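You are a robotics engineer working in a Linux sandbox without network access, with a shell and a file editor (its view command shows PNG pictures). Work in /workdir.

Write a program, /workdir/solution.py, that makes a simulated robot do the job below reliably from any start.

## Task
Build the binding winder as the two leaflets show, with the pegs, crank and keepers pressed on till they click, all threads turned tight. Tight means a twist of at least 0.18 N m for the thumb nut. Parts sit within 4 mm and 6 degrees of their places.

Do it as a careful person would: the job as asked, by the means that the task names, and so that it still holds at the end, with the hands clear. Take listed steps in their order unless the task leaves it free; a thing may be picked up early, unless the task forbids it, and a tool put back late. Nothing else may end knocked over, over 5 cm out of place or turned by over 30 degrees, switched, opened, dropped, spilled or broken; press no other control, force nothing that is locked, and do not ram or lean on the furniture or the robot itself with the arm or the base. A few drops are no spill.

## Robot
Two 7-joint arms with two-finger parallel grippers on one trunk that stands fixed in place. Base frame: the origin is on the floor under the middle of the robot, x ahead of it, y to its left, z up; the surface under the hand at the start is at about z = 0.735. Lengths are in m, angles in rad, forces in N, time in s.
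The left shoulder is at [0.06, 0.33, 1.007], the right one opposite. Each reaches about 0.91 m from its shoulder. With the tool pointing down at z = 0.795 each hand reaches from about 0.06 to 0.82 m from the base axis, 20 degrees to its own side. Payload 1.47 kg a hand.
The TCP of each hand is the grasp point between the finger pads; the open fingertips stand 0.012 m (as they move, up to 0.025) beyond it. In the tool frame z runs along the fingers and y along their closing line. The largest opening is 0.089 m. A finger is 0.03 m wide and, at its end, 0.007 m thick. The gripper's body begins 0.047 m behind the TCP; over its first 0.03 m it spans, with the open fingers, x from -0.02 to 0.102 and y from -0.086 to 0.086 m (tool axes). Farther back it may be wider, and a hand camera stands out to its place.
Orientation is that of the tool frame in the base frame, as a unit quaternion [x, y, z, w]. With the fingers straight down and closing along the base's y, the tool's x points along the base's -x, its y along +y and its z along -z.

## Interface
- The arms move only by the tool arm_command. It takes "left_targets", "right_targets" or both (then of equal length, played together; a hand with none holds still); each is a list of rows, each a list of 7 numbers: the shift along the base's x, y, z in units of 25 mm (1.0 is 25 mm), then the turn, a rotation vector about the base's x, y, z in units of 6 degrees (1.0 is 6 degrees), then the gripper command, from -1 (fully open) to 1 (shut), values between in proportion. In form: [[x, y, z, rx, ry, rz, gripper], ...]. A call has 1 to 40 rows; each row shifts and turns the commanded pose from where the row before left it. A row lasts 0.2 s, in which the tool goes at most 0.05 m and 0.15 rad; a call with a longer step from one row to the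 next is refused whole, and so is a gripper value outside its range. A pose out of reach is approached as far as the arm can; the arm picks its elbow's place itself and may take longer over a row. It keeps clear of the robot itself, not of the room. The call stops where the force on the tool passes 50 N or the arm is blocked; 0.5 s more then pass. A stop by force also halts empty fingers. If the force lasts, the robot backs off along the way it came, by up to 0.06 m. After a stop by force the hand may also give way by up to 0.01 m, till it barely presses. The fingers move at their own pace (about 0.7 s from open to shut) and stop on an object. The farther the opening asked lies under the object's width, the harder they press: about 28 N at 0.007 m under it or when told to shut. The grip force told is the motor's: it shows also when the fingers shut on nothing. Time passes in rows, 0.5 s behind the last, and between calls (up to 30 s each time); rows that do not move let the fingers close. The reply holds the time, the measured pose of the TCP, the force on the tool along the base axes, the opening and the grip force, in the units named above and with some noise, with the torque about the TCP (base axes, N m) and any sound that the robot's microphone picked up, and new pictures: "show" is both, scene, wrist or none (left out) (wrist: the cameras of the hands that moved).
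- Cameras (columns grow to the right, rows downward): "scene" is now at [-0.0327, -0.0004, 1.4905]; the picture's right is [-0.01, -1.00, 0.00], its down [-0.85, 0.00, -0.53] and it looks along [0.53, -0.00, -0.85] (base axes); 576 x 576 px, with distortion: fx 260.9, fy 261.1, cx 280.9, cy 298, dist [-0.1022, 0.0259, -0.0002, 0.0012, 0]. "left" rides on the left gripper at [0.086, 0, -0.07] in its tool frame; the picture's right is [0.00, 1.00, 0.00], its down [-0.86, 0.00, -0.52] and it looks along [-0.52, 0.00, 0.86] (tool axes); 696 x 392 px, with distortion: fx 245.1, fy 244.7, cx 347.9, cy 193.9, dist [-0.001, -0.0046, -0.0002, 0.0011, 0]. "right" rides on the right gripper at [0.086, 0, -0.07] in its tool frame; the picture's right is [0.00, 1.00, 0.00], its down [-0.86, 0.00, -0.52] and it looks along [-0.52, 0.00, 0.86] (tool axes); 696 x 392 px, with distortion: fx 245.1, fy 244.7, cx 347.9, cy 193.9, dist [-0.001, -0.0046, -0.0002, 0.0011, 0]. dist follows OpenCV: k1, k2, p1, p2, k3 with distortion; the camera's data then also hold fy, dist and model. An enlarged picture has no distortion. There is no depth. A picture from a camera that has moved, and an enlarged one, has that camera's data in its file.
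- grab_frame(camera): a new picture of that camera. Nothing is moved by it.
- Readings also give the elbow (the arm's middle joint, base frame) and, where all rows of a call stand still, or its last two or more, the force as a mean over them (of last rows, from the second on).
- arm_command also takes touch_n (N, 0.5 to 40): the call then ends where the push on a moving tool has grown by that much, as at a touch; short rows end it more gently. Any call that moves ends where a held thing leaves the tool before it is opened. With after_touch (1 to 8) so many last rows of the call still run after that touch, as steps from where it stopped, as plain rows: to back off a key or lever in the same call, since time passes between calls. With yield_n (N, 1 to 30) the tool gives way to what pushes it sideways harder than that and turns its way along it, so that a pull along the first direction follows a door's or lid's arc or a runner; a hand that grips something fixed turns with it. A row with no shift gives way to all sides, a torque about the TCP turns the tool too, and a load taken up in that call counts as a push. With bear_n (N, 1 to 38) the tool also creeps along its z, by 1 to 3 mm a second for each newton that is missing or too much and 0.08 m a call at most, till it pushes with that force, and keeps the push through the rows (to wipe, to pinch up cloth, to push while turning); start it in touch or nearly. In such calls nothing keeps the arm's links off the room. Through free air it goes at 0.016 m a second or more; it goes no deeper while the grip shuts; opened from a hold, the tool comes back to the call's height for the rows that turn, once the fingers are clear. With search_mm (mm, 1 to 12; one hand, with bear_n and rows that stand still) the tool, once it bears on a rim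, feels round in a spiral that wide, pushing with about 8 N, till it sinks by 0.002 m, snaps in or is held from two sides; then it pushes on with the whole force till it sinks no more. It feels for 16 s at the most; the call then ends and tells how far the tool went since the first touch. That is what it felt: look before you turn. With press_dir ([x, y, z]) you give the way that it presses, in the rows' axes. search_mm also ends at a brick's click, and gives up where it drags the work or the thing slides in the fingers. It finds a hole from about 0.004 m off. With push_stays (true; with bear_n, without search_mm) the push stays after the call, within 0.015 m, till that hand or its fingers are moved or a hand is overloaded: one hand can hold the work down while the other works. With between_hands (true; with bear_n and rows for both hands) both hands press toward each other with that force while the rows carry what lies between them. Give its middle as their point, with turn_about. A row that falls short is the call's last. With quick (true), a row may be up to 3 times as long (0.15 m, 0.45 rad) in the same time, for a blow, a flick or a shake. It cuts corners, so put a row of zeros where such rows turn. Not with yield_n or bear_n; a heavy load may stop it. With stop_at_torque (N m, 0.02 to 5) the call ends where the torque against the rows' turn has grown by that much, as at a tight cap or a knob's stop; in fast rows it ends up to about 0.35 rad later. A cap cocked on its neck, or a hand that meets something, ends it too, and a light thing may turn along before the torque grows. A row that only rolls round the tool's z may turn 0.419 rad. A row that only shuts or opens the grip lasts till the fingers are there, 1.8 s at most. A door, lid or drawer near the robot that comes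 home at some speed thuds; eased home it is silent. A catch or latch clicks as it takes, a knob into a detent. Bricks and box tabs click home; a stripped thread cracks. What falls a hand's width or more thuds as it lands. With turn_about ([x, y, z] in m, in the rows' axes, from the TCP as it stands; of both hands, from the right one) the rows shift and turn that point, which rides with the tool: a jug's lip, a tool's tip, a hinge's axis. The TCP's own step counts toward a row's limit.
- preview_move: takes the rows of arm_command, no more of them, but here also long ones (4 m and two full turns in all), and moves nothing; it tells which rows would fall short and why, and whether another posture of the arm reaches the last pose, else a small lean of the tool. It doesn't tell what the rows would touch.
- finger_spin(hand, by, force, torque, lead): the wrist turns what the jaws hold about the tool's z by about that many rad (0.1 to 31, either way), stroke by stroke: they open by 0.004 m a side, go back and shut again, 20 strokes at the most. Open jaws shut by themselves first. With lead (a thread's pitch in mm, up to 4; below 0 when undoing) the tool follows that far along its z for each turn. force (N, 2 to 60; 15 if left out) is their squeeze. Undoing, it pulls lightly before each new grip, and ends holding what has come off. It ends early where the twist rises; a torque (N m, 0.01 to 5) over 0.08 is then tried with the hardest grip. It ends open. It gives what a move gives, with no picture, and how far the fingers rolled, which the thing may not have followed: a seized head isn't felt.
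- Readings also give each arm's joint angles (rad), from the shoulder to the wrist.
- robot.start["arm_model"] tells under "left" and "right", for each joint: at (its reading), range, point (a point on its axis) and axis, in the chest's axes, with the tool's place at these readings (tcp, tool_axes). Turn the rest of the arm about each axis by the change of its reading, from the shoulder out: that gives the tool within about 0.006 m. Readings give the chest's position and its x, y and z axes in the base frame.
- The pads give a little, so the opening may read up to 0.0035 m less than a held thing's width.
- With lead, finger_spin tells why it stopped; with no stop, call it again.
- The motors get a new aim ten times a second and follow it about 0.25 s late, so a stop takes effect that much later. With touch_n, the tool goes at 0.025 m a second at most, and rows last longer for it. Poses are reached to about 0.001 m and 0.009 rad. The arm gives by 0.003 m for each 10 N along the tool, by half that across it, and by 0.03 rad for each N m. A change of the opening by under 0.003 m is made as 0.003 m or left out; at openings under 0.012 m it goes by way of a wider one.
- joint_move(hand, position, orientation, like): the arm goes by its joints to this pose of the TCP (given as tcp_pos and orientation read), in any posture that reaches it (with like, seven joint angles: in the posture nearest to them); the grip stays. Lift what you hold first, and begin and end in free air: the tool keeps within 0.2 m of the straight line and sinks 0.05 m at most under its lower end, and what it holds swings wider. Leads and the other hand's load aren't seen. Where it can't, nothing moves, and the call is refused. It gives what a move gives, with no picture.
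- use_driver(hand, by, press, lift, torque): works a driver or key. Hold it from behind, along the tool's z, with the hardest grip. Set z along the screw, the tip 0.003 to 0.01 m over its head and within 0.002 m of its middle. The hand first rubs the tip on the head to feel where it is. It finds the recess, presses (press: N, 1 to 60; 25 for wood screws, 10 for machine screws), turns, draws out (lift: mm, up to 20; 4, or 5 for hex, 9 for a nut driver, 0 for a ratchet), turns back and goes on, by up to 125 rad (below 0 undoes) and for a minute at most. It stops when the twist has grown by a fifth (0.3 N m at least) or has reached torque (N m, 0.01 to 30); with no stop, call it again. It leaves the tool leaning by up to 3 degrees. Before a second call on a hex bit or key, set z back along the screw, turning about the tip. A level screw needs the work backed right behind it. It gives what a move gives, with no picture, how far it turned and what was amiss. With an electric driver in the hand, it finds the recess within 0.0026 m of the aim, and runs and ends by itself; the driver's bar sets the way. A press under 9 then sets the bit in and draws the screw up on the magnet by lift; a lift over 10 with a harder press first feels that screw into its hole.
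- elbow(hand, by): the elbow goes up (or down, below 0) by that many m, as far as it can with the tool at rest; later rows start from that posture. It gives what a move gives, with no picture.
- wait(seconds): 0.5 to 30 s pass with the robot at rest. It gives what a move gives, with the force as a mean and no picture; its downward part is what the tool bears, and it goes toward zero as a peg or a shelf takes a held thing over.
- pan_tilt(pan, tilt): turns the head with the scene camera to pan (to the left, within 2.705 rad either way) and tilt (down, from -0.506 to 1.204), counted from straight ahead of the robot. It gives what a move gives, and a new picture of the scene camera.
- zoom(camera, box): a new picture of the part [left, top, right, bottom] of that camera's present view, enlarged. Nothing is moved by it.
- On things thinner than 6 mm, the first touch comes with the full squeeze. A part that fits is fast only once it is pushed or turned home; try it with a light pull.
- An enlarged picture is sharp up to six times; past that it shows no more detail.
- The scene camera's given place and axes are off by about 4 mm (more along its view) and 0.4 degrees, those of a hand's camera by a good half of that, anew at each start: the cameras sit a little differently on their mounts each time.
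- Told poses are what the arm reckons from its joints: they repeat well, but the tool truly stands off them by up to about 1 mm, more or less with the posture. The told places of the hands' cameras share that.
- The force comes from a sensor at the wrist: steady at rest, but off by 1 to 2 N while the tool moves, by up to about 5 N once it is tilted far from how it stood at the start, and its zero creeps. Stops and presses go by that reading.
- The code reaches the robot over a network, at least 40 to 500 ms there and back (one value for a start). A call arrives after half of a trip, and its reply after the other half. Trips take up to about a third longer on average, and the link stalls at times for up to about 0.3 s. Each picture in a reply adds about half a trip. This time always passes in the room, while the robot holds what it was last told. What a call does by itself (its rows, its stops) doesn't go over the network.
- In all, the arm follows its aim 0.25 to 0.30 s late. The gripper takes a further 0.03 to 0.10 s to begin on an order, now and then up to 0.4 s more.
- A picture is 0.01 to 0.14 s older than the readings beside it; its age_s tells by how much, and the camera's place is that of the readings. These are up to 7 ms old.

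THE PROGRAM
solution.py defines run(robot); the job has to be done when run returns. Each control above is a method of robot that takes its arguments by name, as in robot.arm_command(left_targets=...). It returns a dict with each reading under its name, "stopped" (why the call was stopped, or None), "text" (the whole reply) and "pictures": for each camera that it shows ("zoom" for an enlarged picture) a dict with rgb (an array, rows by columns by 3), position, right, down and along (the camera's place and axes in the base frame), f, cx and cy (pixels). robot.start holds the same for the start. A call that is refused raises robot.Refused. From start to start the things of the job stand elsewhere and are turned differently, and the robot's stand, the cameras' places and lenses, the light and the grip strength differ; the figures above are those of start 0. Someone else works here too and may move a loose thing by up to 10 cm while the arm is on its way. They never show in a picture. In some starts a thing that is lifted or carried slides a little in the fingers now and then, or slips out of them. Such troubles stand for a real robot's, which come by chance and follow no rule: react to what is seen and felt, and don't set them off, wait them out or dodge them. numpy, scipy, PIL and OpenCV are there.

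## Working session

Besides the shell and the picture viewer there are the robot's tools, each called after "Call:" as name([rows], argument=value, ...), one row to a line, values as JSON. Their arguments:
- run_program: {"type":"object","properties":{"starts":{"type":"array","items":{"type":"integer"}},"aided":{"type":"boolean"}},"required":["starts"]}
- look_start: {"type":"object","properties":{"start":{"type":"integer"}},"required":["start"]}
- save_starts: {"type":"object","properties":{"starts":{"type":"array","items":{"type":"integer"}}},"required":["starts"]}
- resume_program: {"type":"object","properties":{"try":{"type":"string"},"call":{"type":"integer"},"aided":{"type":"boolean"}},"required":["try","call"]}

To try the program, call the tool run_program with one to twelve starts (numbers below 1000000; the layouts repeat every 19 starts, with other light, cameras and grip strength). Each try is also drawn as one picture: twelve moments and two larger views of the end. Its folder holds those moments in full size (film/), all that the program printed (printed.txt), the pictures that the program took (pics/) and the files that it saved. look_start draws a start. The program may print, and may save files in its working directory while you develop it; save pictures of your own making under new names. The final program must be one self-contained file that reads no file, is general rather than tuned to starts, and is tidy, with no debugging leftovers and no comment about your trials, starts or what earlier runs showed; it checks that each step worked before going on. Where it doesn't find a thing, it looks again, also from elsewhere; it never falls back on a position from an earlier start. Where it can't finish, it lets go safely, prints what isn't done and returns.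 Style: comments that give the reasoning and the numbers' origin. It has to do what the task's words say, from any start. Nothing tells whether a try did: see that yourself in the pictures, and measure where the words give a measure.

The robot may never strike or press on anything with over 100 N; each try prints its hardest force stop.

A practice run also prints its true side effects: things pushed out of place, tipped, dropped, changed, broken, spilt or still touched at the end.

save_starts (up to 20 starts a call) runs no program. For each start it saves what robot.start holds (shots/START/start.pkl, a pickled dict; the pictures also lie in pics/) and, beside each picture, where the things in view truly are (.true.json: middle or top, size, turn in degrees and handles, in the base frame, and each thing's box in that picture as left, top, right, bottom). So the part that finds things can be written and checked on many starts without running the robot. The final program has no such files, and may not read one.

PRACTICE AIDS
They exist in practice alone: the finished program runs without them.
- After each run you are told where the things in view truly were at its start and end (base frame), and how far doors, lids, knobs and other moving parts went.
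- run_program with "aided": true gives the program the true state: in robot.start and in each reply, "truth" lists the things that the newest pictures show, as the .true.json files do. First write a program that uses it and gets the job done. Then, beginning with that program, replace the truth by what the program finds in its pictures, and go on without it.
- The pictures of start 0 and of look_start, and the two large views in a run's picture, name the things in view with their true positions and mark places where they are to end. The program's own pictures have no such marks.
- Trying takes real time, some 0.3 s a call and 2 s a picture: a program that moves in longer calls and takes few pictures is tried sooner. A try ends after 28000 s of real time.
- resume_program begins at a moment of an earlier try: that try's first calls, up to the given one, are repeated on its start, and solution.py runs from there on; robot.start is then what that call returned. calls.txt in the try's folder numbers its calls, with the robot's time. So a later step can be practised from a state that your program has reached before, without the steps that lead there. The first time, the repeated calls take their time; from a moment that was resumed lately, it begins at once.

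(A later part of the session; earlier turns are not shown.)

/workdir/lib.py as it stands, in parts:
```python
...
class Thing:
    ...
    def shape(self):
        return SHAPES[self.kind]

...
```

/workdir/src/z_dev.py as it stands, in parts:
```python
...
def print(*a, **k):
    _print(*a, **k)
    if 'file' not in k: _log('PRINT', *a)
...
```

View /workdir/runs/027_start120/film.png

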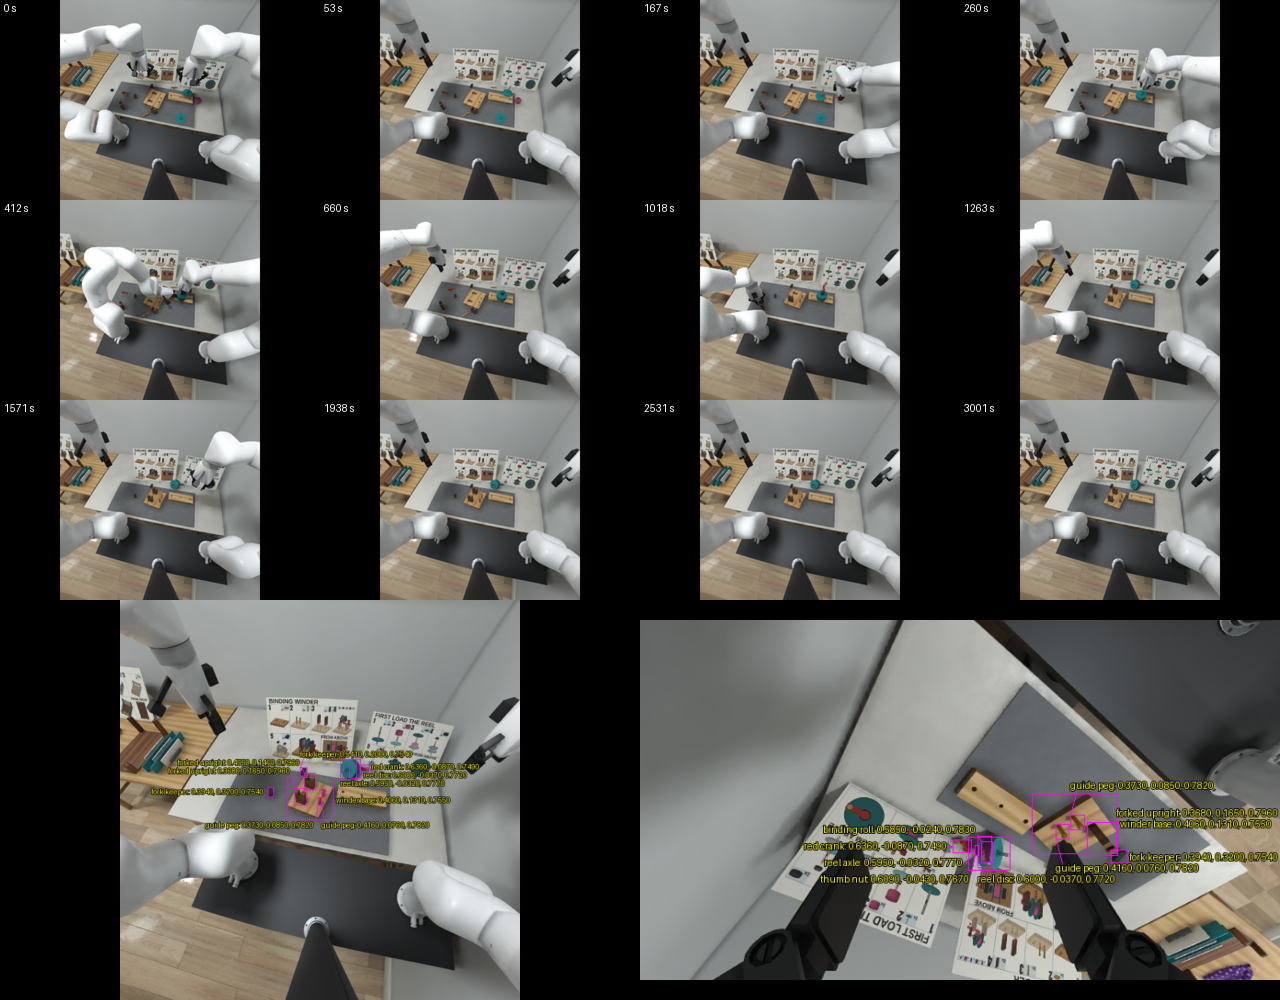

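```bash
cd /workdir && cat src/j_eyes.py
```

```text
# ---------------------------------------------------------------------------------------------
# Looking
# ---------------------------------------------------------------------------------------------

# A right fit finds 60 to 90 % of a model's edges and a wrong one about 30; teal on the grey board may show only 45.
GOOD_SHARE = {kind: 0.38 if any(solid.colour == "teal" for solid in shape.solids) else 0.5
              for kind, shape in SHAPES.items()}
# How far a part leans as a rule: the axle has a millimetre of play all round in the block's 22 mm deep hole.
AXLE_LEAN, UPRIGHT_LEAN, OTHER_LEAN = 4.5 * DEG, 0.6 * DEG, 1.5 * DEG
# Where the table can be, before the board is found; the last two points are the leaflets' tops.
TABLE_AT_FIRST = np.array([(x, y, TABLE_Z) for x in (0.15, 0.5, 0.85) for y in (-0.5, 0.1, 0.68)]
                          + [(0.92, y, 1.0) for y in (-0.5, 0.4)])
# Until the parts are found, the space that they may stand in is kept clear.
UNSEEN = Shape([cuboid((-500, 500), (-250, 300), (0, 150))], spacing=20 * MM)


class Lookout:
    """Keeps the picture of the world up to date, and moves the arms through it."""

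    def __init__(self, robot):
        self.rig, self.world = Rig(robot), None
        self.hands = self.rig.hands
        self.last_stance, self.shunned = None, []
        self.stock = ["axle", "roll", "disc", "nut", "crank"] + ["peg", "upright", "keeper"] * 2
        self.all_found = False
        self.imagine_wall()

    def imagine_wall(self):
        """Until the board is found, the wall is taken to be as close to the right arm as still lets it park."""
        hand = self.hands["right"]
        outermost = (arm_balls(hand.name, [hand.q, PARKED[hand.name]])[..., 1] - BALL_RADII).min()
        for spare in (0.015, 0.02, 0.03, 0.045, 0.07):
            self.world = World(pose(rot(-UP * 90 * DEG), (0.45, outermost - spare + TABLE_END, TABLE_Z)), [])
            room = self.room(hand, parked=True)
            if find_route(room, hand.name, hand.q, PARKED[hand.name], hand.hull(), self.rig.chance):
                return

    def room(self, hand, *left_out, care=1.0, parked=False):
        """The hand's surroundings, with the other arm where it is or, for planning, parked."""
        other = hand.other
        unseen = [] if self.all_found else [(UNSEEN, self.world.board)]
        other_arm = other.name, PARKED[other.name] if parked else other.q, other.width
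        return Room(self.world, [hand.load, *left_out], other_arm, unseen, care, self.shunned)

    def park(self, hand):
        hand.travel(PARKED[hand.name], self.room(hand))

    def go_to(self, hand, q):
        self.last_stance = hand.name, tool_at(hand.name, q)
        self.park(hand.other)
        hand.travel(q, self.room(hand))

    def hover(self, hand, points, yaws):
        """Take the hand, fingers down, to one of the points; False if none is in reach."""
        candidates = [(0.5 * k, tool_down(p, yaw)) for k, p in enumerate(points) for yaw in yaws]
        stance = self.room(hand, parked=True).stance(hand.name, candidates, hand.width, 0)
        if stance:
            self.go_to(hand, stance[2])
            hand.command([hand.row()])
        return bool(stance)

    def overview(self):
        """The whole table in the head camera, with the arms out of the way."""
        for hand in self.hands.values():
            self.park(hand)
        return self.rig.survey("scene", TABLE_AT_FIRST, 3, 2)

    def furnish(self, view):
        """A new world with the board, the leaflets, the base and the block."""
        board = find_board(view)
        # A leaflet that is not made out is taken to fill all the room behind the board.
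        leaflets = [find_leaflet(view, board, *leaflet) or (cuboid((-620, 620), (200, 500), (0, 270)), board)
                    for leaflet in LEAFLETS]
        self.world = World(board, leaflets)
        if len(find_parts(view, self.world, FLATS)) < 2:
            raise Setback("the base or the rest block is not in view")
        return [self.world.all(kind)[0] for kind in FLATS]

    def turn_head(self, point):
        aim = point - self.rig.told("scene")[:3, 3]
        reply = self.rig.call("pan_tilt", pan=float(np.arctan2(aim[1], aim[0])),
                              tilt=float(np.clip(np.arctan2(-aim[2], np.hypot(*aim[:2])), 0, 1.2)))
        self.rig.lenses["scene"] = reply["pictures"]["scene"]

    def set_up(self):
        """Find the fixed things, and the errors of all three cameras."""
        for aim in ((0.45, 0.05, TABLE_Z), (0.55, 0.15, TABLE_Z), (0.4, 0, TABLE_Z)):
            try:
                flats = self.furnish(self.overview())
                for hand, flat in zip(self.hands.values(), flats):
                    self.calibrate_hand(hand, flat)
                return self.calibrate_head(flats)
            except Setback as setback:
                print(f"Looking again: {setback}")
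                self.turn_head(np.array(aim))
        raise GiveUp("the work place could not be made out")

    def calibrate_hand(self, hand, flat):
        """Three views of a flat part, with nothing but the last joint turned between them, give the camera's mount."""
        above = np.r_[flat.T[:2, 3], 0.96]
        inward = unit((SHOULDER[hand.name] - above) * (1, 1, 0))
        if not self.hover(hand, [above + inward * step for step in (0, 0.05, 0.1, 0.15)], np.arange(8) * np.pi / 4):
            raise Setback(f"the {flat.kind} is out of reach")
        self.find_again(hand, flat)
        views, sign = [], JOINT_SIGN[hand.name][6]
        for last_joint in (-2, 0, 2):
            hand.command(hand.roll_rows(sign * (last_joint - hand.q[6]) + 1e-3) + [hand.row()] * 2)
            views.append(self.rig.look(hand.name, flat.corners, 0.02))
        flat.T = slide_onto_edges(views[1], flat.shape, flat.T, 10 * MM)
        # The task gives the mounts' errors as a good half of 4 mm and 0.4 degrees.
        correction, (flat.T,), share = calibrate(
            views, [(flat.shape, flat.T, self.world.resting(flat.kind, 0.005))], 2.5 * MM, 0.3 * DEG)
        if share < GOOD_SHARE[flat.kind]:
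            raise Setback(f"the {hand.name} camera's views of the {flat.kind} do not agree")
        self.rig.corrections[hand.name] = correction

    def calibrate_head(self, measured):
        """The head camera's error, from where it shows the parts that the hands' cameras have measured."""
        view = self.overview()
        pairs = [(flat, seen.T) for flat, seen in zip(measured, self.furnish(view))
                 if norm(flat.middle - seen.middle) < 0.025]
        if pairs:
            shift = np.mean([(flat.T - T)[:3, 3] for flat, T in pairs], 0)
            board = shifted(self.world.board, shift * (1, 1, 0))
            things = [(flat.shape, flat.T, near_pose(flat.shape, flat.T, MM, 0.005)) for flat, _ in pairs]
            on_table = near_pose(SHAPES["board"], board, (0.01, 0.01, MM), (0.002, 0.002, 0.02))
            things.append((SHAPES["board"], board, on_table))
            self.rig.corrections["scene"] = calibrate([view], things, 5 * MM, 0.4 * DEG, shift @ view.told[:3, :3])[0]
            view.T = view.told @ self.rig.corrections["scene"]
            self.furnish(view)
        self.take_stock(view)

    def vantages(self, first):
        """Views of the table: the given one, and then the hands' from above and from both sides."""
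        yield first
        for yaw, across, hand in itertools.product((0, np.pi), (0.3, 0.05), self.hands.values()):
            middle = carry(self.world.board, (-SIDE[hand.name] * across, 0, 0))
            above = [np.r_[middle[0] + (0.08 if yaw else 0) - back, middle[1], 1.05] for back in (0, 0.07, 0.14)]
            if not hand.load and self.hover(hand, above, [yaw + turn for turn in (-0.5, 0, 0.5)]):
                yield self.rig.survey(hand.name, middle + rectangle(0, 0, 0, 0.3, 0.25), 2, 2)

    def take_stock(self, view=None):
        """Find all the parts that lie about, afresh."""
        view = view or self.overview()
        for thing in self.world.loose():
            self.world.things.remove(thing)
        flats = [thing for thing in self.world.things if thing.kind in FLATS]
        missing, self.all_found = list(self.stock), False
        for thing in self.world.things:
            if thing.carrier:
                missing.remove(thing.kind)
        for view in self.vantages(view):
            flats = [flat for flat in flats if not self.refind(view, flat)]
            for thing in find_parts(view, self.world, missing):
                missing.remove(thing.kind)
            if not missing and not flats:
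                break
        self.all_found = True
        if flats:
            raise GiveUp(f"the {flats[0].kind} is no longer to be seen")

    def refind(self, view, thing):
        """Look for a loose thing anywhere in the view, and correct its pose; False if it is not there."""
        everything = self.world.things
        self.world.things = [other for other in everything if other is not thing and not other.rides_on(thing)]
        found = find_parts(view, self.world, [thing.kind], thing.T)
        self.world.things = everything
        for again in found:
            thing.T = nearest_twin(thing.kind, again.T, thing.T)
        return bool(found)

    def find_again(self, hand, thing):
        """Look at a loose thing with the hand's camera, and all round its place if it has been moved."""
        if self.refind(self.rig.look(hand.name, thing.corners, 0.025), thing):
            return
        around = thing.middle + rectangle(0, 0, 0, 0.14, 0.14)
        if not (self.refind(self.rig.survey(hand.name, around, 2, 2), thing)
                and self.refind(self.rig.look(hand.name, thing.corners, 0.025), thing)):
            self.world.doubts.append((thing.kind, thing.middle))
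            raise Setback(f"the {thing.kind} is not where it was")

    def measure_flat(self, views, flat):
        """Measure the base or the block, which may have been pushed a little."""
        shape, others, loosely = flat.shape, self.world.pieces(flat), self.world.resting(flat.kind, 0.005)
        unmoved = self.world.settled(flat.kind, levelled(flat.kind, flat.T)[0])
        firmly = near_pose(shape, unmoved, (MM, MM, 0.25 * MM), (0.005, 0.005, 0.01))
        fits = [fit(views, shape, flat.T, firmly, 2 * MM, others)]
        starts = flat.T, slide_onto_edges(views[0], shape, flat.T, 12 * MM, others)
        T, share = steadiest(flat.kind, fits + [fit(views, shape, start, loosely, 4 * MM, others) for start in starts])
        if share < GOOD_SHARE[flat.kind]:
            raise Setback(f"the {flat.kind} is not where it was")
        flat.T = T

    def measure_standing(self, views, thing, rise=0.0):
        """Measure a part that stands in its seat, or up to rise above it, and may lean.  False if it is not there."""
        shape, seat, others = thing.shape, thing.seat, self.world.pieces(thing)
        # What sits on the axle tips with it, about the axle's foot.
        root = seat.carrier.seat if seat.carrier.kind.startswith("axle") else seat
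        lean = AXLE_LEAN if root.carrier.kind == "block" else UPRIGHT_LEAN if thing.kind == "upright" else OTHER_LEAN
        keyed, foot = thing.kind in ("upright", "keeper"), root.T[:3, 3]

        def turned_like(T, other):
            T = nearest_twin(thing.kind, T, other)
            return T if keyed else T @ spin(yaw_of(inverse(T) @ other))

        placed = turned_like(seat.T, thing.T)
        upright = placed if root is seat else turned_like(root.T @ seat.offset, thing.T)
        sway = OTHER_LEAN * norm(seat.T[:3, 3] - foot)
        play = 0.5 * MM + rise * np.abs(seat.axis @ upright[:3, :3]) + sway * (EX + EY)

        def knowledge(T):
            return near_pose(shape, turned_like(upright, T), play, (lean, lean, DEG if keyed else 0.3),
                             upright[:3, :3], carry(inverse(upright), foot))(T)

        starts = [thing.T] + [shifted(placed, seat.axis * rise * share) for share in ((0, 0.5, 1) if rise else (0,))]
        if lean == AXLE_LEAN:
            starts += [turned(upright, rot(heading(way * DEG) * lean), foot) for way in range(0, 360, 45)]
        T, share = best_fit(fit(views, shape, start, knowledge, 3 * MM, others) for start in starts)
        if thing.kind in ("crank", "reel"):
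            spun = [(T if share > GOOD_SHARE[thing.kind] else placed) @ spin(a * DEG) for a in range(0, 360, 15)]
            # The leaflets behind it are full of edges, so the crank's arm is told by its colour as well.
            T, share = max((fit(views, shape, start, knowledge, 3 * MM, others) for start in spun),
                           key=lambda fitted: fitted[1] + 0.5 * redness(views, carry(fitted[0], CRANK_ARM[thing.kind])))
        if share < GOOD_SHARE[thing.kind] or is_reversed(views[-1:], thing.kind, T, others):
            return False
        thing.T = T
        return True

    def measure_stand(self, views, thing, rise=0.0):
        """Measure a thing and what it stands in."""
        if thing.carrier is None:
            return self.measure_flat(views, thing)
        # What is under the thing may be hidden.  If it has been moved instead, the thing will not be found either.
        with contextlib.suppress(Setback):
            self.measure_stand(views, thing.carrier)
        if not self.measure_standing(views, thing, rise):
            raise Setback(f"the {thing.kind} is not in its place")

    def view_of(self, hand, thing):
        return self.rig.look(hand.name, thing.corners, 0.012)

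    def views_of(self, hand, thing):
        """One view of the thing, and one of each thing under it."""
        return ([] if thing.carrier is None else self.views_of(hand, thing.carrier)) + [self.view_of(hand, thing)]

    def stance_over(self, point, back, leans, width, stand_off, yaws=range(0, 360, 30)):
        """The empty hand, tool pose and posture with the TCP so far back from a point, upright or at a (cost, lean)."""
        tilts = [(cost, rot(heading(way * DEG) * lean)) for cost, lean in leans for way in range(0, 360, 45)]
        candidates = [(cost, turned(tool_down(point + UP * back, yaw * DEG), tilt, point))
                      for cost, tilt in [(0, np.eye(3))] + tilts for yaw in yaws]
        for care in (1, 0.3):
            stances = []
            for name, hand in self.hands.items():
                room = self.room(hand, care=care, parked=True)
                stance = not hand.load and room.stance(name, candidates, width, stand_off)
                if stance:
                    stances.append((stance[0] + hand.is_at(PARKED[name]), hand, *stance[1:]))
            if stances:
                return min(stances, key=lambda stance: stance[0])[1:]
        raise Setback("no hand gets over the part")

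    def inspect(self, thing, rise=0.0):
        """Measure a seated thing from above, from up to three sides.  False if none of them shows it there."""
        top = np.r_[thing.middle[:2], thing.corners[:, 2].max()]
        for _ in range(3):
            hand, _, q = self.stance_over(top, 0.08, [(a / 20, a * DEG) for a in (15, 30, 45)], FULL_OPENING, 0)
            hand.set_opening(FULL_OPENING)
            self.go_to(hand, q)
            hand.command([hand.row()])
            with contextlib.suppress(Setback):
                self.measure_stand(self.views_of(hand, thing), thing, rise)
                return True
            self.shunned += [self.last_stance] * 2
        return False

    def view_load(self, hand):
        return self.rig.look(hand.name, hand.load.corners, 0.012, hand.load).in_frame(hand.T)

    def measure_load(self, views, hand):
        """Measure how the part sits in the fingers.  It may have slid or turned between the pads, but not off them."""
        thing, shape, held = hand.load, hand.load.shape, hand.load.offset
        pads = UP * (fingertip(hand.width) - 8 * MM)
        pivot = carry(inverse(held), pads)
        firmly = near_pose(shape, held, (MM, 0.5 * MM, MM), (0.015, 0.04, 0.015), pivot=pivot)
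        fits = [fit(views, shape, held, firmly, 2 * MM)]
        loosely = near_pose(shape, held, (6 * MM, 0.5 * MM, 6 * MM), (0.03, 0.3, 0.03), pivot=pivot)
        starts = [turned(held, rot(EY * a * DEG), pads) for a in (0, -7, 7, -16, 16, -28, 28)]
        starts += [slide_onto_edges(views[0], shape, start, 12 * MM) for start in starts]
        T, share = steadiest(thing.kind, fits + [fit(views, shape, start, loosely, 4 * MM) for start in starts])
        if share < 0.8 * GOOD_SHARE[thing.kind]:
            raise Setback(f"the {thing.kind} cannot be made out in the fingers")
        thing.offset = T @ END_FOR_END if is_reversed(views, thing.kind, T) else T
```

```bash
cd /workdir && cat src/e_find.py src/f_world.py
```

```text
# ---------------------------------------------------------------------------------------------
# Finding the board and the leaflets
# ---------------------------------------------------------------------------------------------

LEAFLET_LEAN = 30 * DEG
# Width, height and the heavily inked patches (left, right, bottom, top; mm from the middle of the foot).
LEAFLETS = [(420, 304, [(-196, 30, 281, 299), (-190, -107, 178, 208), (-90, 40, 25, 55), (-60, 28, 55, 120),
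                        (62, 180, 13, 118), (52, 180, 126, 140), (28, 78, 195, 232)]),
            (360, 274, [(-175, 92, 249, 267), (-160, -104, 144, 160), (-64, -34, 190, 212), (-53, 12, 28, 76),
                        (66, 146, 20, 100), (42, 158, 112, 124)])]


def find_board(view):
    """The board's pose: it is the dark rectangle with light table all round it."""
    step, rim = 4 * MM, 3
    pattern = np.pad(np.zeros((85, 190), np.float32), rim, constant_values=1)
    pattern[2 * rim:-2 * rim, 2 * rim:-2 * rim] = np.nan
    pattern = (pattern == 1) / np.sum(pattern == 1) - (pattern == 0) / np.sum(pattern == 0)
    brightness, found = view.level(0).mean(2), []
    for yaw in np.arange(-120, -59, 1.5) * DEG:
        across, down = heading(yaw) * step, heading(yaw - np.pi / 2) * step
        origin = np.array([0.48, 0.08, BOARD_Z]) - 180 * across - 110 * down
        flat = view.flatten(brightness, origin, across, down, (360, 220))
        _, merit, _, (u, v) = cv2.minMaxLoc(cv2.matchTemplate(flat, pattern.astype(np.float32), cv2.TM_CCORR))
        middle = origin + (u + rim + 94.5) * across + (v + rim + 42) * down
        found.append((merit, pose(rot(UP * yaw), middle - 9 * MM * UP)))
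    merit, T = max(found, key=lambda f: f[0])
    T, share = fit([view], SHAPES["board"], T, near_pose(SHAPES["board"], T, 0.01, (0.01, 0.01, 0.05)), 6 * MM)
    if merit < 0.15 or share < 0.35:
        raise Setback("the project board is not in view")
    return pose(rot(UP * yaw_of(T)), [T[0, 3], T[1, 3], TABLE_Z])


def find_leaflet(view, board, width, height, patches):
    """A leaflet as a solid wedge with its pose, found by where it carries ink; None if it is not seen."""
    step = 5
    pattern = np.zeros((height // step, width // step), np.float32)
    for left, right, bottom, top in patches:
        pattern[(height - top) // step:(height - bottom) // step,
                (left + width // 2) // step:(right + width // 2) // step] = 1
    ink = cv2.GaussianBlur(-view.level(0).min(2), (0, 0), 3)

    def match(yaw, depth):
        across, back = heading(yaw), heading(yaw + np.pi / 2)
        down = -UP * np.cos(LEAFLET_LEAN) - back * np.sin(LEAFLET_LEAN)
        foot = board[:3, 3] + back * depth - across * 0.6
        flat = view.flatten(ink, foot - down * height * MM, across * step * MM, down * step * MM, (280, len(pattern)))
        _, merit, _, (u, _) = cv2.minMaxLoc(cv2.matchTemplate(flat, pattern, cv2.TM_CCOEFF_NORMED))
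        return merit, yaw, depth, foot + across * (u * step + width / 2) * MM

    best = max((match(yaw_of(board) + a * DEG, d) for a in range(-28, 29, 4) for d in np.arange(0.05, 0.5, 0.012)),
               key=lambda m: m[0])
    for turn, shift in ((2 * DEG, 6 * MM), (1 * DEG, 3 * MM)):
        best = max((match(best[1] + a * turn, best[2] + d * shift) for a in range(-2, 3) for d in range(-4, 5)),
                   key=lambda m: m[0])
    if best[0] < 0.5:
        return None
    profile = [(0, 0), (height * np.sin(LEAFLET_LEAN), height * np.cos(LEAFLET_LEAN)), (195, 0)]
    return Solid([(x, y, z) for x in (-width / 2, width / 2) for y, z in profile]), pose(rot(UP * best[1]), best[3])


# ---------------------------------------------------------------------------------------------
# What is where
# ---------------------------------------------------------------------------------------------

FLATS = ("base", "block")       # these stay where they are, and the other parts go on them


class Thing:
    """A part.  Its pose is kept relative to its carrier, if it has one: a hand, or the part that it is seated on."""

    def __init__(self, kind, T):
        self.kind, self.carrier, self.seat, self.offset = kind, None, None, T

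    @property
    def shape(self):
        return SHAPES[self.kind]

    @property
    def T(self):
        return self.offset if self.carrier is None else self.carrier.T @ self.offset

    @T.setter
    def T(self, T):
        self.offset = T if self.carrier is None else inverse(self.carrier.T) @ T

    @property
    def middle(self):
        return carry(self.T, self.shape.centre)

    @property
    def corners(self):
        return carry(self.T, self.shape.corners)

    def rides_on(self, other):
        return self.carrier is other or (isinstance(self.carrier, Thing) and self.carrier.rides_on(other))

    def put(self, T, hand=None, seat=None):
        self.carrier, self.seat = seat.carrier if seat else hand, seat
        self.T = T


class World:
    def __init__(self, board, leaflets):
        self.board, self.leaflets, self.things = board, leaflets, []
        self.doubts = []        # (kind, place) for each time that a part seemed to lie somewhere and could not be had

    def all(self, kind):
        return [thing for thing in self.things if thing.kind == kind]

    def loose(self):
        return [thing for thing in self.things if thing.carrier is None and thing.kind not in FLATS]

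    def pieces(self, *left_out):
        """Every piece that may hide something, with its pose."""
        return [(s, thing.T) for thing in self.things if thing not in left_out for s in thing.shape.solids]

    def table(self):
        """Corners of the table top as far back as the leaflets: 1.25 m wide, the board near its front."""
        return carry(self.board, rectangle(0, 0.13, 0, 0.585, 0.32))

    def floor(self, points, kind=None):
        """Height of what lies under the points: table, board, or the top of the base or block."""
        height = np.full(len(points), TABLE_Z)
        flats = [thing for thing in self.things if thing.kind in FLATS and kind not in FLATS]
        for T, shape in [(self.board, SHAPES["board"])] + [(thing.T, thing.shape) for thing in flats]:
            size = shape.corners.max(0)
            top = T[2, 3] + size[2]
            # What stands beside a thing and seems to reach into it by a few millimetres does not lie on it.
            beside = points[:, 2].min() < top - 6 * MM
            over = (np.abs(carry(inverse(T), points)[:, :2]) < size[:2] - 3 * MM * beside).all(1)
            if shape is not SHAPES["board"]:
                over &= points[:, 2] > top - 5 * MM
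            height[over] = np.maximum(height[over], top)
        return height

    def settled(self, kind, T):
        """The pose lowered or raised until the part touches what is under it."""
        skin = carry(T, SHAPES[kind].skin)
        return shifted(T, -UP * (skin[:, 2] - self.floor(skin, kind)).min())

    def at_edge(self, kind, T):
        """The outward directions of those edges of the board that run under the part."""
        local = carry(inverse(self.board) @ T, SHAPES[kind].corners)
        return [self.board[:3, k] * side for k, half in ((0, 0.38), (1, 0.17)) for side in (-1, 1)
                if (side * local[:, k]).min() - 6 * MM < half < (side * local[:, k]).max() + 6 * MM]

    def resting(self, kind, tilt):
        """Knowledge for a fit: the part lies on something, within this tilt of a way in which it can lie."""
        def knowledge(T):
            expected = shifted(levelled(kind, T)[0], self.settled(kind, T)[:3, 3] - T[:3, 3])
            return near_pose(SHAPES[kind], expected, (0.02, 0.02, (0.25 + tilt) * MM), (tilt, tilt, 0.5))(T)
        return knowledge

    def fit_resting(self, views, kind, T, reach, others=()):
        """Poses of a loose part near T, level and aslant, each with the share of its edges that were found."""
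        shape = SHAPES[kind]
        fits = [fit(views, shape, levelled(kind, T)[0], self.resting(kind, 0.005), reach, others)]
        starts, middle = [] if kind in FLATS else [T], carry(fits[0][0], shape.centre)
        if shape.radius < 0.05:
            starts += [turned(fits[0][0], rot(np.cross(UP, outward) * a * DEG), middle)
                       for outward in self.at_edge(kind, T) for a in (15, 33)]
        return fits + [fit(views, shape, start, self.resting(kind, 0.3), reach, others) for start in starts]

    def overlaps(self, kind, T):
        """Whether the part would lie well inside another."""
        skin = carry(T, SHAPES[kind].skin[::3])
        return any(solid.gap(carry(inverse(thing.T), skin)).min() < -4 * MM for thing in self.things
                   if norm(thing.middle - T[:3, 3]) < thing.shape.radius + 2 * SHAPES[kind].radius
                   for solid in thing.shape.solids)

    def oddity(self, kind, T):
        """A pose that is seldom seen has to fit better by this much to be believed."""
        level, usual = levelled(kind, T)
        slant = norm(rotvec(level[:3, :3] @ T[:3, :3].T))
        return 0.1 * (not usual) + min(1, slant / (3 * DEG)) * (0.03 if self.at_edge(kind, T) else 0.12)


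def nearest_twin(kind, T, expected):
    """Of the poses in which the part looks as it does at T, the one that is turned least from the expected one."""
    twins = [T @ twin for twin in [np.eye(4), *TWINS.get(kind, [])]]
    if kind in ROUND:
        between = [P[:3, :3].T @ expected[:3, :3] for P in twins]
        twins = [P @ spin(np.arctan2(R[1, 0] - R[0, 1], R[0, 0] + R[1, 1])) for P, R in zip(twins, between)]
    return max(twins, key=lambda P: np.sum(P[:3, :3] * expected[:3, :3]))


def distance(kind, T, other):
    """How far the part's farthest corner moves between two poses."""
    corners = SHAPES[kind].corners
    return np.linalg.norm(carry(nearest_twin(kind, T, other), corners) - carry(other, corners), axis=1).max()


def steadiest(kind, fits):
    """The best of some fits.  The farther one lies from the first, the better it has to be."""
    return max(fits, key=lambda fitted: fitted[1] - min(0.12, 15 * distance(kind, fitted[0], fits[0][0])))


def levelled(kind, T):
    """The pose turned into the nearest way in which the part can lie, and whether that is its usual way."""
    up = T[2, :3]
    sides = [(S[:3, :3] @ side, k) for k, side in enumerate(RESTS[kind]) for S in [np.eye(4), *TWINS.get(kind, [])]]
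    if kind in ROUND:
        sides = [(heading(np.arctan2(up[1], up[0])) * np.hypot(*side[:2]) + UP * side[2], k) for side, k in sides]
    side, k = max(sides, key=lambda s: s[0] @ up)
    usual = k == 0 or kind == "reel" or (kind == "crank" and k == 1)
    return turned(T, swing(T[:3, :3] @ side, UP), carry(T, SHAPES[kind].centre)), usual


# ---------------------------------------------------------------------------------------------
# Finding the parts by colour and outline
# ---------------------------------------------------------------------------------------------

class Colours:
    """For each colour a map of the view: 1 where it shows, -1 on bare board or table, 0 where nothing can be told."""

    def __init__(self, view, world):
        self.view = view
        self.open = view.cover([world.table()]) & ~view.cover(
            [carry(T, solid.corners) for solid, T in world.leaflets + view.screens])
        logs = np.log(cv2.GaussianBlur(view.rgb.astype(np.float32), (0, 0), 1) + 8)
        on_board = view.cover([carry(world.board, SHAPES["board"].corners)])
        # Board and table are grey: they give the white balance.  Parts differ from them by over 0.25 in hue.
        tint = logs[..., ::2] - logs[..., 1:2]
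        grey = self.open & (np.abs(tint).max(2) < 0.25)
        if grey.sum() < 200:
            grey = np.ones_like(grey)
        red, blue = np.moveaxis(tint - np.median(tint[grey][::7], 0), 2, 0)
        # The table is 0.6 brighter than the board (in logarithms); soft shadows go with a wide median.
        light = logs[..., 1] + 0.6 * on_board
        light -= np.median(light[grey][::7])
        coarse = np.clip(np.where(grey, light, 0)[::6, ::6] * 60 + 160, 0, 255).astype(np.uint8)
        window = int(np.clip(0.11 / view.pixel_size(view.on_plane(view.centre, BOARD_Z)) / 12, 3, 40)) * 2 + 1
        light -= (cv2.resize(cv2.medianBlur(coarse, window), light.shape[::-1]).astype(np.float32) - 160) / 60
        coloured = np.hypot(red, blue) > 0.22
        hue = np.arctan2(blue, red) / DEG
        masks = {name: coloured & (low < hue) & (hue <= high) for name, low, high in (
            ("pink", 12, 70), ("red", -17, 12), ("brown", -56, -17), ("wood", -70, -45), ("gold", -110, -66))}
        masks["teal"] = red < -0.25
        masks["brown"] &= (hue > -49) | (light < 0)
        dark = np.clip(-(light + 0.22) / 0.1, -1, 1)
        self.maps = {name: np.where(mask, 1, np.where(coloured | (dark == 1), -0.3, -1))
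                     for name, mask in masks.items()}
        # The shade beside the leaflets is as dark as a black part.
        shade = view.cover([carry(T, solid.corners * (1.2, 1, 1)) for solid, T in world.leaflets])
        self.maps["black"] = np.where(coloured, -0.3, dark) * ~shade
        self.maps = {name: (values * self.open).astype(np.float32) for name, values in self.maps.items()}

    def strike_out(self, shape, T):
        """Take a known part's own colours off the maps.  Dark wood in shade may pass for black."""
        for solid in shape.solids:
            if solid.colour:
                covered = cv2.dilate(self.view.cover([carry(T, solid.corners)]).astype(np.uint8), np.ones((5, 5)))
                for colour in [solid.colour] + ["black"] * (solid.colour == "brown"):
                    np.minimum(self.maps[colour], np.where(covered, -0.2, 1), out=self.maps[colour])

    def silhouettes(self, shape, T, scale):
        """Small masks of the shape, one for each colour; their middle is where the shape's middle shows."""
        middle = carry(T, shape.centre)
        half = int(1.35 * shape.radius / self.view.pixel_size(middle) * scale) + 4
        pixel, masks = self.view.project(middle), {}
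        for solid in shape.solids:
            if solid.colour:
                points = ((self.view.project(carry(T, solid.corners)) - pixel) * scale + half) * 16
                mask = masks.setdefault(solid.colour, np.zeros((2 * half + 1,) * 2, np.uint8))
                cv2.fillConvexPoly(mask, cv2.convexHull(points.astype(np.int32)), 1, shift=4)
        return masks, half

    def agreement(self, shape, T, scale=None, around=0):
        """How well the colours suit the shape (1 at best), at its place or shifted by up to so many small pixels."""
        scale = scale or min(1, 24 * self.view.pixel_size(carry(T, shape.centre)) / shape.radius)
        masks, half = self.silhouettes(shape, T, scale)
        corner = self.view.project(carry(T, shape.centre)) * scale - half - around
        total, area = 0, max(1, sum(int(mask.sum()) for mask in masks.values()))
        for colour, mask in masks.items():
            patch = cv2.warpAffine(self.maps[colour], np.c_[np.eye(2) * scale, -corner], (2 * (half + around) + 1,) * 2)
            rim = cv2.dilate(mask, np.ones((7, 7))) - cv2.dilate(mask, np.ones((3, 3)))
            total = total + cv2.matchTemplate(patch, mask.astype(np.float32), cv2.TM_CCORR) \
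                - cv2.matchTemplate(np.maximum(patch, 0), rim.astype(np.float32), cv2.TM_CCORR)
        return total / area

    def guesses(self, world, kind):
        """Rough poses of this kind of part, from every patch of its main colour."""
        view, shape = self.view, SHAPES[kind]
        colour = next(solid.colour for solid in shape.solids if solid.colour)
        patches = cv2.morphologyEx((self.maps[colour] > 0.5).astype(np.uint8), cv2.MORPH_OPEN, np.ones((3, 3)))
        count, labels, boxes, _ = cv2.connectedComponentsWithStats(cv2.dilate(patches, np.ones((5, 5))))
        # The stoutest patches first: shadows along edges are long but thin.
        stoutness = np.zeros(count)
        np.maximum.at(stoutness, labels[patches > 0], cv2.distanceTransform(patches, cv2.DIST_L2, 3)[patches > 0])
        for left, top, width, height, area in boxes[1:][np.argsort(-stoutness[1:])[:8]].tolist():
            pixel = np.array([left + width / 2, top + height / 2])
            size = view.pixel_size(view.on_plane(pixel, BOARD_Z))
            if area * size ** 2 < 0.12 * shape.radius ** 2:
                continue
            scale = min(1, 20 * size / shape.radius)
            around, found = int(max(width, height) * scale / 2) + 6, []
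            for side, up in enumerate(RESTS[kind]):
                still = kind in ROUND and abs(up[2]) > 0.99
                for yaw in np.arange(0, 1 if still else 360, 12) * DEG:
                    R = rot(UP * yaw) @ swing(up, UP)
                    rise = (R @ shape.centre)[2] - (shape.corners @ R[2]).min()
                    T = pose(R, view.on_plane(pixel, BOARD_Z + rise) - R @ shape.centre)
                    merits = self.agreement(shape, T, scale, around)
                    for _ in range(2):
                        _, merit, _, place = cv2.minMaxLoc(merits)
                        found.append((merit, side, R, rise, pixel + (np.array(place) - around) / scale))
                        cv2.circle(merits, place, 10, -1, -1)
            kept = []
            for merit, side, R, rise, where in sorted(found, key=lambda f: -f[0]):
                alike = [k for k in kept if norm(k[0] - where) * size < 0.5 * shape.radius]
                same_side = [k for k in alike if k[1] == side]
                if merit < max([0.12] + [k[3] - 0.3 for k in alike]) or len(alike) > 5 or len(same_side) > 2 or any(
                        norm(rotvec(k[2] @ S[:3, :3] @ R.T)) < 20 * DEG
                        for k in same_side for S in [np.eye(4), *TWINS.get(kind, [])]):
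                    continue
                kept.append((where, side, R, merit))
                floors = world.floor(view.on_plane(where, BOARD_Z + rise) + circle(0, 0, 0.1, 12 * MM, 8), kind)
                for z in {*floors, min(floors.min(), BOARD_Z)}:
                    yield pose(R, view.on_plane(where, z + rise) - R @ shape.centre)

    def rating(self, world, kind, T, share):
        """One figure for how believable a pose is: by its edges, its colours, and how much it accounts for."""
        shape = SHAPES[kind]
        agreement = float(self.agreement(shape, T)[0, 0])
        if agreement < 0.15 or share < 0.35 or world.overlaps(kind, T):
            return 0
        length = len(visible_edges(self.view, shape, T)[0]) * shape.spacing
        doubts = sum(other == kind and norm(place - carry(T, shape.centre)) < 0.02 for other, place in world.doubts)
        return share + agreement + 0.2 * np.log(max(length, MM) / 0.2) - world.oddity(kind, T) - 0.15 * min(doubts, 3)


def find_parts(view, world, kinds, expected=None):
    """The parts of these kinds (one for each entry) that the view shows and the world lacks; they are added to it.

    A pose that is expected is tried as well, and what is found close to it is believed more readily.
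    """
    colours, missing, candidates, found = Colours(view, world), list(kinds), [], []
    for thing in world.things:
        colours.strike_out(thing.shape, thing.T)
    for kind in dict.fromkeys(kinds):
        shape, guesses = SHAPES[kind], list(colours.guesses(world, kind))
        if expected is not None:
            guesses += [expected, slide_onto_edges(view, shape, expected, 8 * MM, world.pieces())]
        if expected is not None and kind in FLATS:
            # A fit that starts a hole's width off is caught by the holes' far rims.
            guesses += [expected @ pose(p=axis * step * MM) for step in (-18, -9, 9, 18) for axis in (EX, EY)]
        reach, others = 3 * MM + 0.05 * shape.radius, world.pieces() if expected is not None else ()
        candidates += [(kind, *f) for guess in guesses for f in world.fit_resting([view], kind, guess, reach, others)]

    def rating(kind, T, share):
        if expected is None or distance(kind, T, expected) > 6 * MM:
            return colours.rating(world, kind, T, share)
        surprise = max(0, world.oddity(kind, T) - world.oddity(kind, expected))
        return max(colours.rating(world, kind, T, share), share + 0.15 - surprise) + 0.05

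    while missing:
        rated = sorted(((rating(*c), c) for c in candidates if c[0] in missing), key=lambda r: -r[0])
        candidates = [candidate for merit, candidate in rated if merit > 0.8]
        if not candidates:
            break
        kind, T, _ = candidates.pop(0)
        if is_reversed([view], kind, T, world.pieces()):
            T = T @ END_FOR_END
        found.append(Thing(kind, T))
        world.things.append(found[-1])
        missing.remove(kind)
        colours.strike_out(SHAPES[kind], T)
    return found
```

```bash
cd /workdir && awk '$2>1050 && $2<1750' runs/027_start120/calls.txt | awk '{k=$4; if(k==p){n++}else{ if(p!="") printf "%s %s %s x%d | ", f,t,p,n; f=$1;t=$2;n=1;p=k}} END{print f,t,p,n}' | fold -w 200; ls runs/027_start120/pics | tail -4
```

```text
554 1056.5 arm_command x4 | 558 1061.3 zoom x1 | 559 1075.2 joint_move x3 | 562 1083.9 arm_command x1 | 563 1084.1 zoom x2 | 565 1091.9 arm_command x10 | 575 1109.6 joint_move x2 | 577 1113.4 zoom x6 
| 583 1133.4 joint_move x1 | 584 1134.4 arm_command x1 | 585 1134.6 zoom x4 | 589 1137.5 joint_move x3 | 592 1145.7 arm_command x1 | 593 1145.9 zoom x4 | 597 1156.1 joint_move x4 | 601 1167.8 arm_comm
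and x1 | 602 1168.0 zoom x4 | 606 1176.7 joint_move x4 | 610 1188.4 arm_command x1 | 611 1188.6 zoom x4 | 615 1198.5 joint_move x3 | 618 1207.0 arm_command x1 | 619 1207.2 zoom x4 | 623 1212.4 joint_m
ove x2 | 625 1216.1 arm_command x1 | 626 1216.3 zoom x4 | 630 1229.1 arm_command x1 | 631 1231.7 joint_move x1 | 632 1232.6 arm_command x1 | 633 1232.8 zoom x5 | 638 1243.1 arm_command x1 | 639 1245.4
 joint_move x1 | 640 1245.6 zoom x6 | 646 1263.0 joint_move x1 | 647 1264.0 arm_command x1 | 648 1264.2 zoom x4 | 652 1266.9 joint_move x3 | 655 1275.1 arm_command x1 | 656 1275.3 zoom x4 | 660 1285.5
 joint_move x4 | 664 1297.2 arm_command x1 | 665 1297.3 zoom x4 | 669 1306.4 joint_move x4 | 673 1318.0 arm_command x1 | 674 1318.2 zoom x4 | 678 1328.5 joint_move x3 | 681 1336.9 arm_command x1 | 682
 1337.1 zoom x4 | 686 1342.3 joint_move x2 | 688 1346.1 arm_command x1 | 689 1346.3 zoom x4 | 693 1360.7 joint_move x1 | 694 1362.2 arm_command x1 | 695 1362.4 zoom x5 | 700 1388.0 arm_command x1 | 70
1 1391.1 joint_move x3 | 704 1396.0 zoom x6 | 710 1414.2 joint_move x1 | 711 1415.2 arm_command x1 | 712 1415.3 zoom x4 | 716 1418.1 joint_move x3 | 719 1426.2 arm_command x1 | 720 1426.4 zoom x4 | 72
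4 1436.4 joint_move x4 | 728 1448.0 arm_command x1 | 729 1448.2 zoom x4 | 733 1457.0 joint_move x4 | 737 1468.8 arm_command x1 | 738 1469.0 zoom x4 | 742 1476.9 joint_move x3 | 745 1485.4 arm_command 
x1 | 746 1485.6 zoom x4 | 750 1490.8 joint_move x2 | 752 1494.7 arm_command x1 | 753 1494.9 zoom x4 | 757 1508.3 joint_move x3 | 760 1513.3 arm_command x1 | 761 1513.5 zoom x5 | 766 1537.3 arm_command
 x1 | 767 1539.2 joint_move x2 | 769 1541.2 zoom x6 | 775 1559.5 joint_move x1 | 776 1560.4 arm_command x1 | 777 1560.6 zoom x4 | 781 1563.4 joint_move x3 | 784 1571.6 arm_command x1 | 785 1571.7 zoom
 x4 | 789 1582.2 joint_move x4 | 793 1593.9 arm_command x1 | 794 1594.1 zoom x4 | 798 1602.9 joint_move x4 | 802 1614.6 arm_command x1 | 803 1614.8 zoom x4 | 807 1622.3 joint_move x3 | 810 1630.8 arm_
command x1 | 811 1631.0 zoom x4 | 815 1636.2 joint_move x2 | 817 1640.0 arm_command x1 | 818 1640.1 zoom x4 | 822 1652.2 arm_command x1 | 823 1655.5 joint_move x1 | 824 1656.4 arm_command x1 | 825 165
6.6 zoom x5 | 830 1670.6 arm_command x1 | 831 1673.7 joint_move x2 | 833 1676.8 zoom x6 | 839 1692.9 joint_move x1 | 840 1693.8 arm_command x1 | 841 1694.0 zoom x4 | 845 1696.7 joint_move x3 | 848 170
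5.0 arm_command x1 | 849 1705.2 zoom x4 | 853 1715.1 joint_move x4 | 857 1726.7 arm_command x1 | 858 1726.9 zoom x4 | 862 1735.4 joint_move x4 | 866 1747.1 arm_command x1 | 867 1747.2 zoom 4
996_zoom.json
996_zoom.png
997_zoom.json
997_zoom.png
```

```bash
cd /workdir && python3 - <<'E'
import cv2,numpy as np,glob
calls=[l.split() for l in open('runs/027_start120/calls.txt')]
z=[int(c[0]) for c in calls if c[3]=='zoom']
Z=sorted(glob.glob('runs/027_start120/pics/*_zoom.png'),key=lambda p:int(p.split('/')[-1].split('_')[0]))
print(len(z),len(Z),Z[:3],z[:3])
m=dict(zip(z,Z))
print([(k,m[k].split('/')[-1]) for k in z if 540<k<650])
ims=[]
for k in [563,564,577,578,579,580,581,582,633,634,635,636]:
    im=cv2.imread(m[k]);s=400/max(im.shape[:2]);im=cv2.resize(im,None,fx=s,fy=s,interpolation=cv2.INTER_AREA)
    o=np.zeros((400,400,3),np.uint8);o[:im.shape[0],:im.shape[1]]=im;cv2.putText(o,str(k),(3,14),0,.5,(0,255,255),1);ims.append(o)
cv2.imwrite('v/a.png',np.vstack([np.hstack(ims[i:i+4]) for i in range(0,12,4)]))
E
sed -n 565,577p runs/027_start120/calls.txt; cat runs/027_start120/pics/997_zoom.json
```

```text
583 583 ['runs/027_start120/pics/008_zoom.png', 'runs/027_start120/pics/009_zoom.png', 'runs/027_start120/pics/010_zoom.png'] [6, 7, 8]
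[(543, '593_zoom.png'), (544, '594_zoom.png'), (545, '595_zoom.png'), (547, '597_zoom.png'), (548, '598_zoom.png'), (549, '599_zoom.png'), (558, '608_zoom.png'), (563, '614_zoom.png'), (564, '615_zoom.png'), (577, '628_zoom.png'), (578, '629_zoom.png'), (579, '630_zoom.png'), (580, '631_zoom.png'), (581, '632_zoom.png'), (582, '633_zoom.png'), (585, '637_zoom.png'), (586, '638_zoom.png'), (587, '639_zoom.png'), (588, '640_zoom.png'), (593, '645_zoom.png'), (594, '646_zoom.png'), (595, '647_zoom.png'), (596, '648_zoom.png'), (602, '654_zoom.png'), (603, '655_zoom.png'), (604, '656_zoom.png'), (605, '657_zoom.png'), (611, '663_zoom.png'), (612, '664_zoom.png'), (613, '665_zoom.png'), (614, '666_zoom.png'), (619, '672_zoom.png'), (620, '673_zoom.png'), (621, '674_zoom.png'), (622, '675_zoom.png'), (626, '679_zoom.png'), (627, '680_zoom.png'), (628, '681_zoom.png'), (629, '682_zoom.png'), (633, '686_zoom.png'), (634, '687_zoom.png'), (635, '688_zoom.png'), (636, '689_zoom.png'), (637, '690_zoom.png'), (640, '693_zoom.png'), (641, '694_zoom.png'), (642, '695_zoom.png'), (643, '696_zoom.png'), (644, '697_zoom.png'), (645, '698_zoom.png'), (648, '702_zoom.png'), (649, '703_zoom.png')]
565 1091.9 s arm_command
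566 1093.4 s arm_command
567 1094.6 s arm_command
568 1095.7 s arm_command
569 1098.2 s arm_command
570 1099.6 s arm_command
571 1100.9 s arm_command
572 1102.6 s arm_command
573 1104.0 s arm_command
574 1105.9 s arm_command
575 1109.6 s joint_move
576 1113.2 s joint_move
577 1113.4 s zoom
{"position": [0.3056, -0.1095, 1.1202], "right": [0.4796, 0.8776, -0.0002], "down": [0.7492, -0.4094, 0.5207], "along": [0.4569, -0.2499, -0.8537], "f": 638.3, "cx": 167.8, "cy": 161.5, "age_s": 0.045}
```

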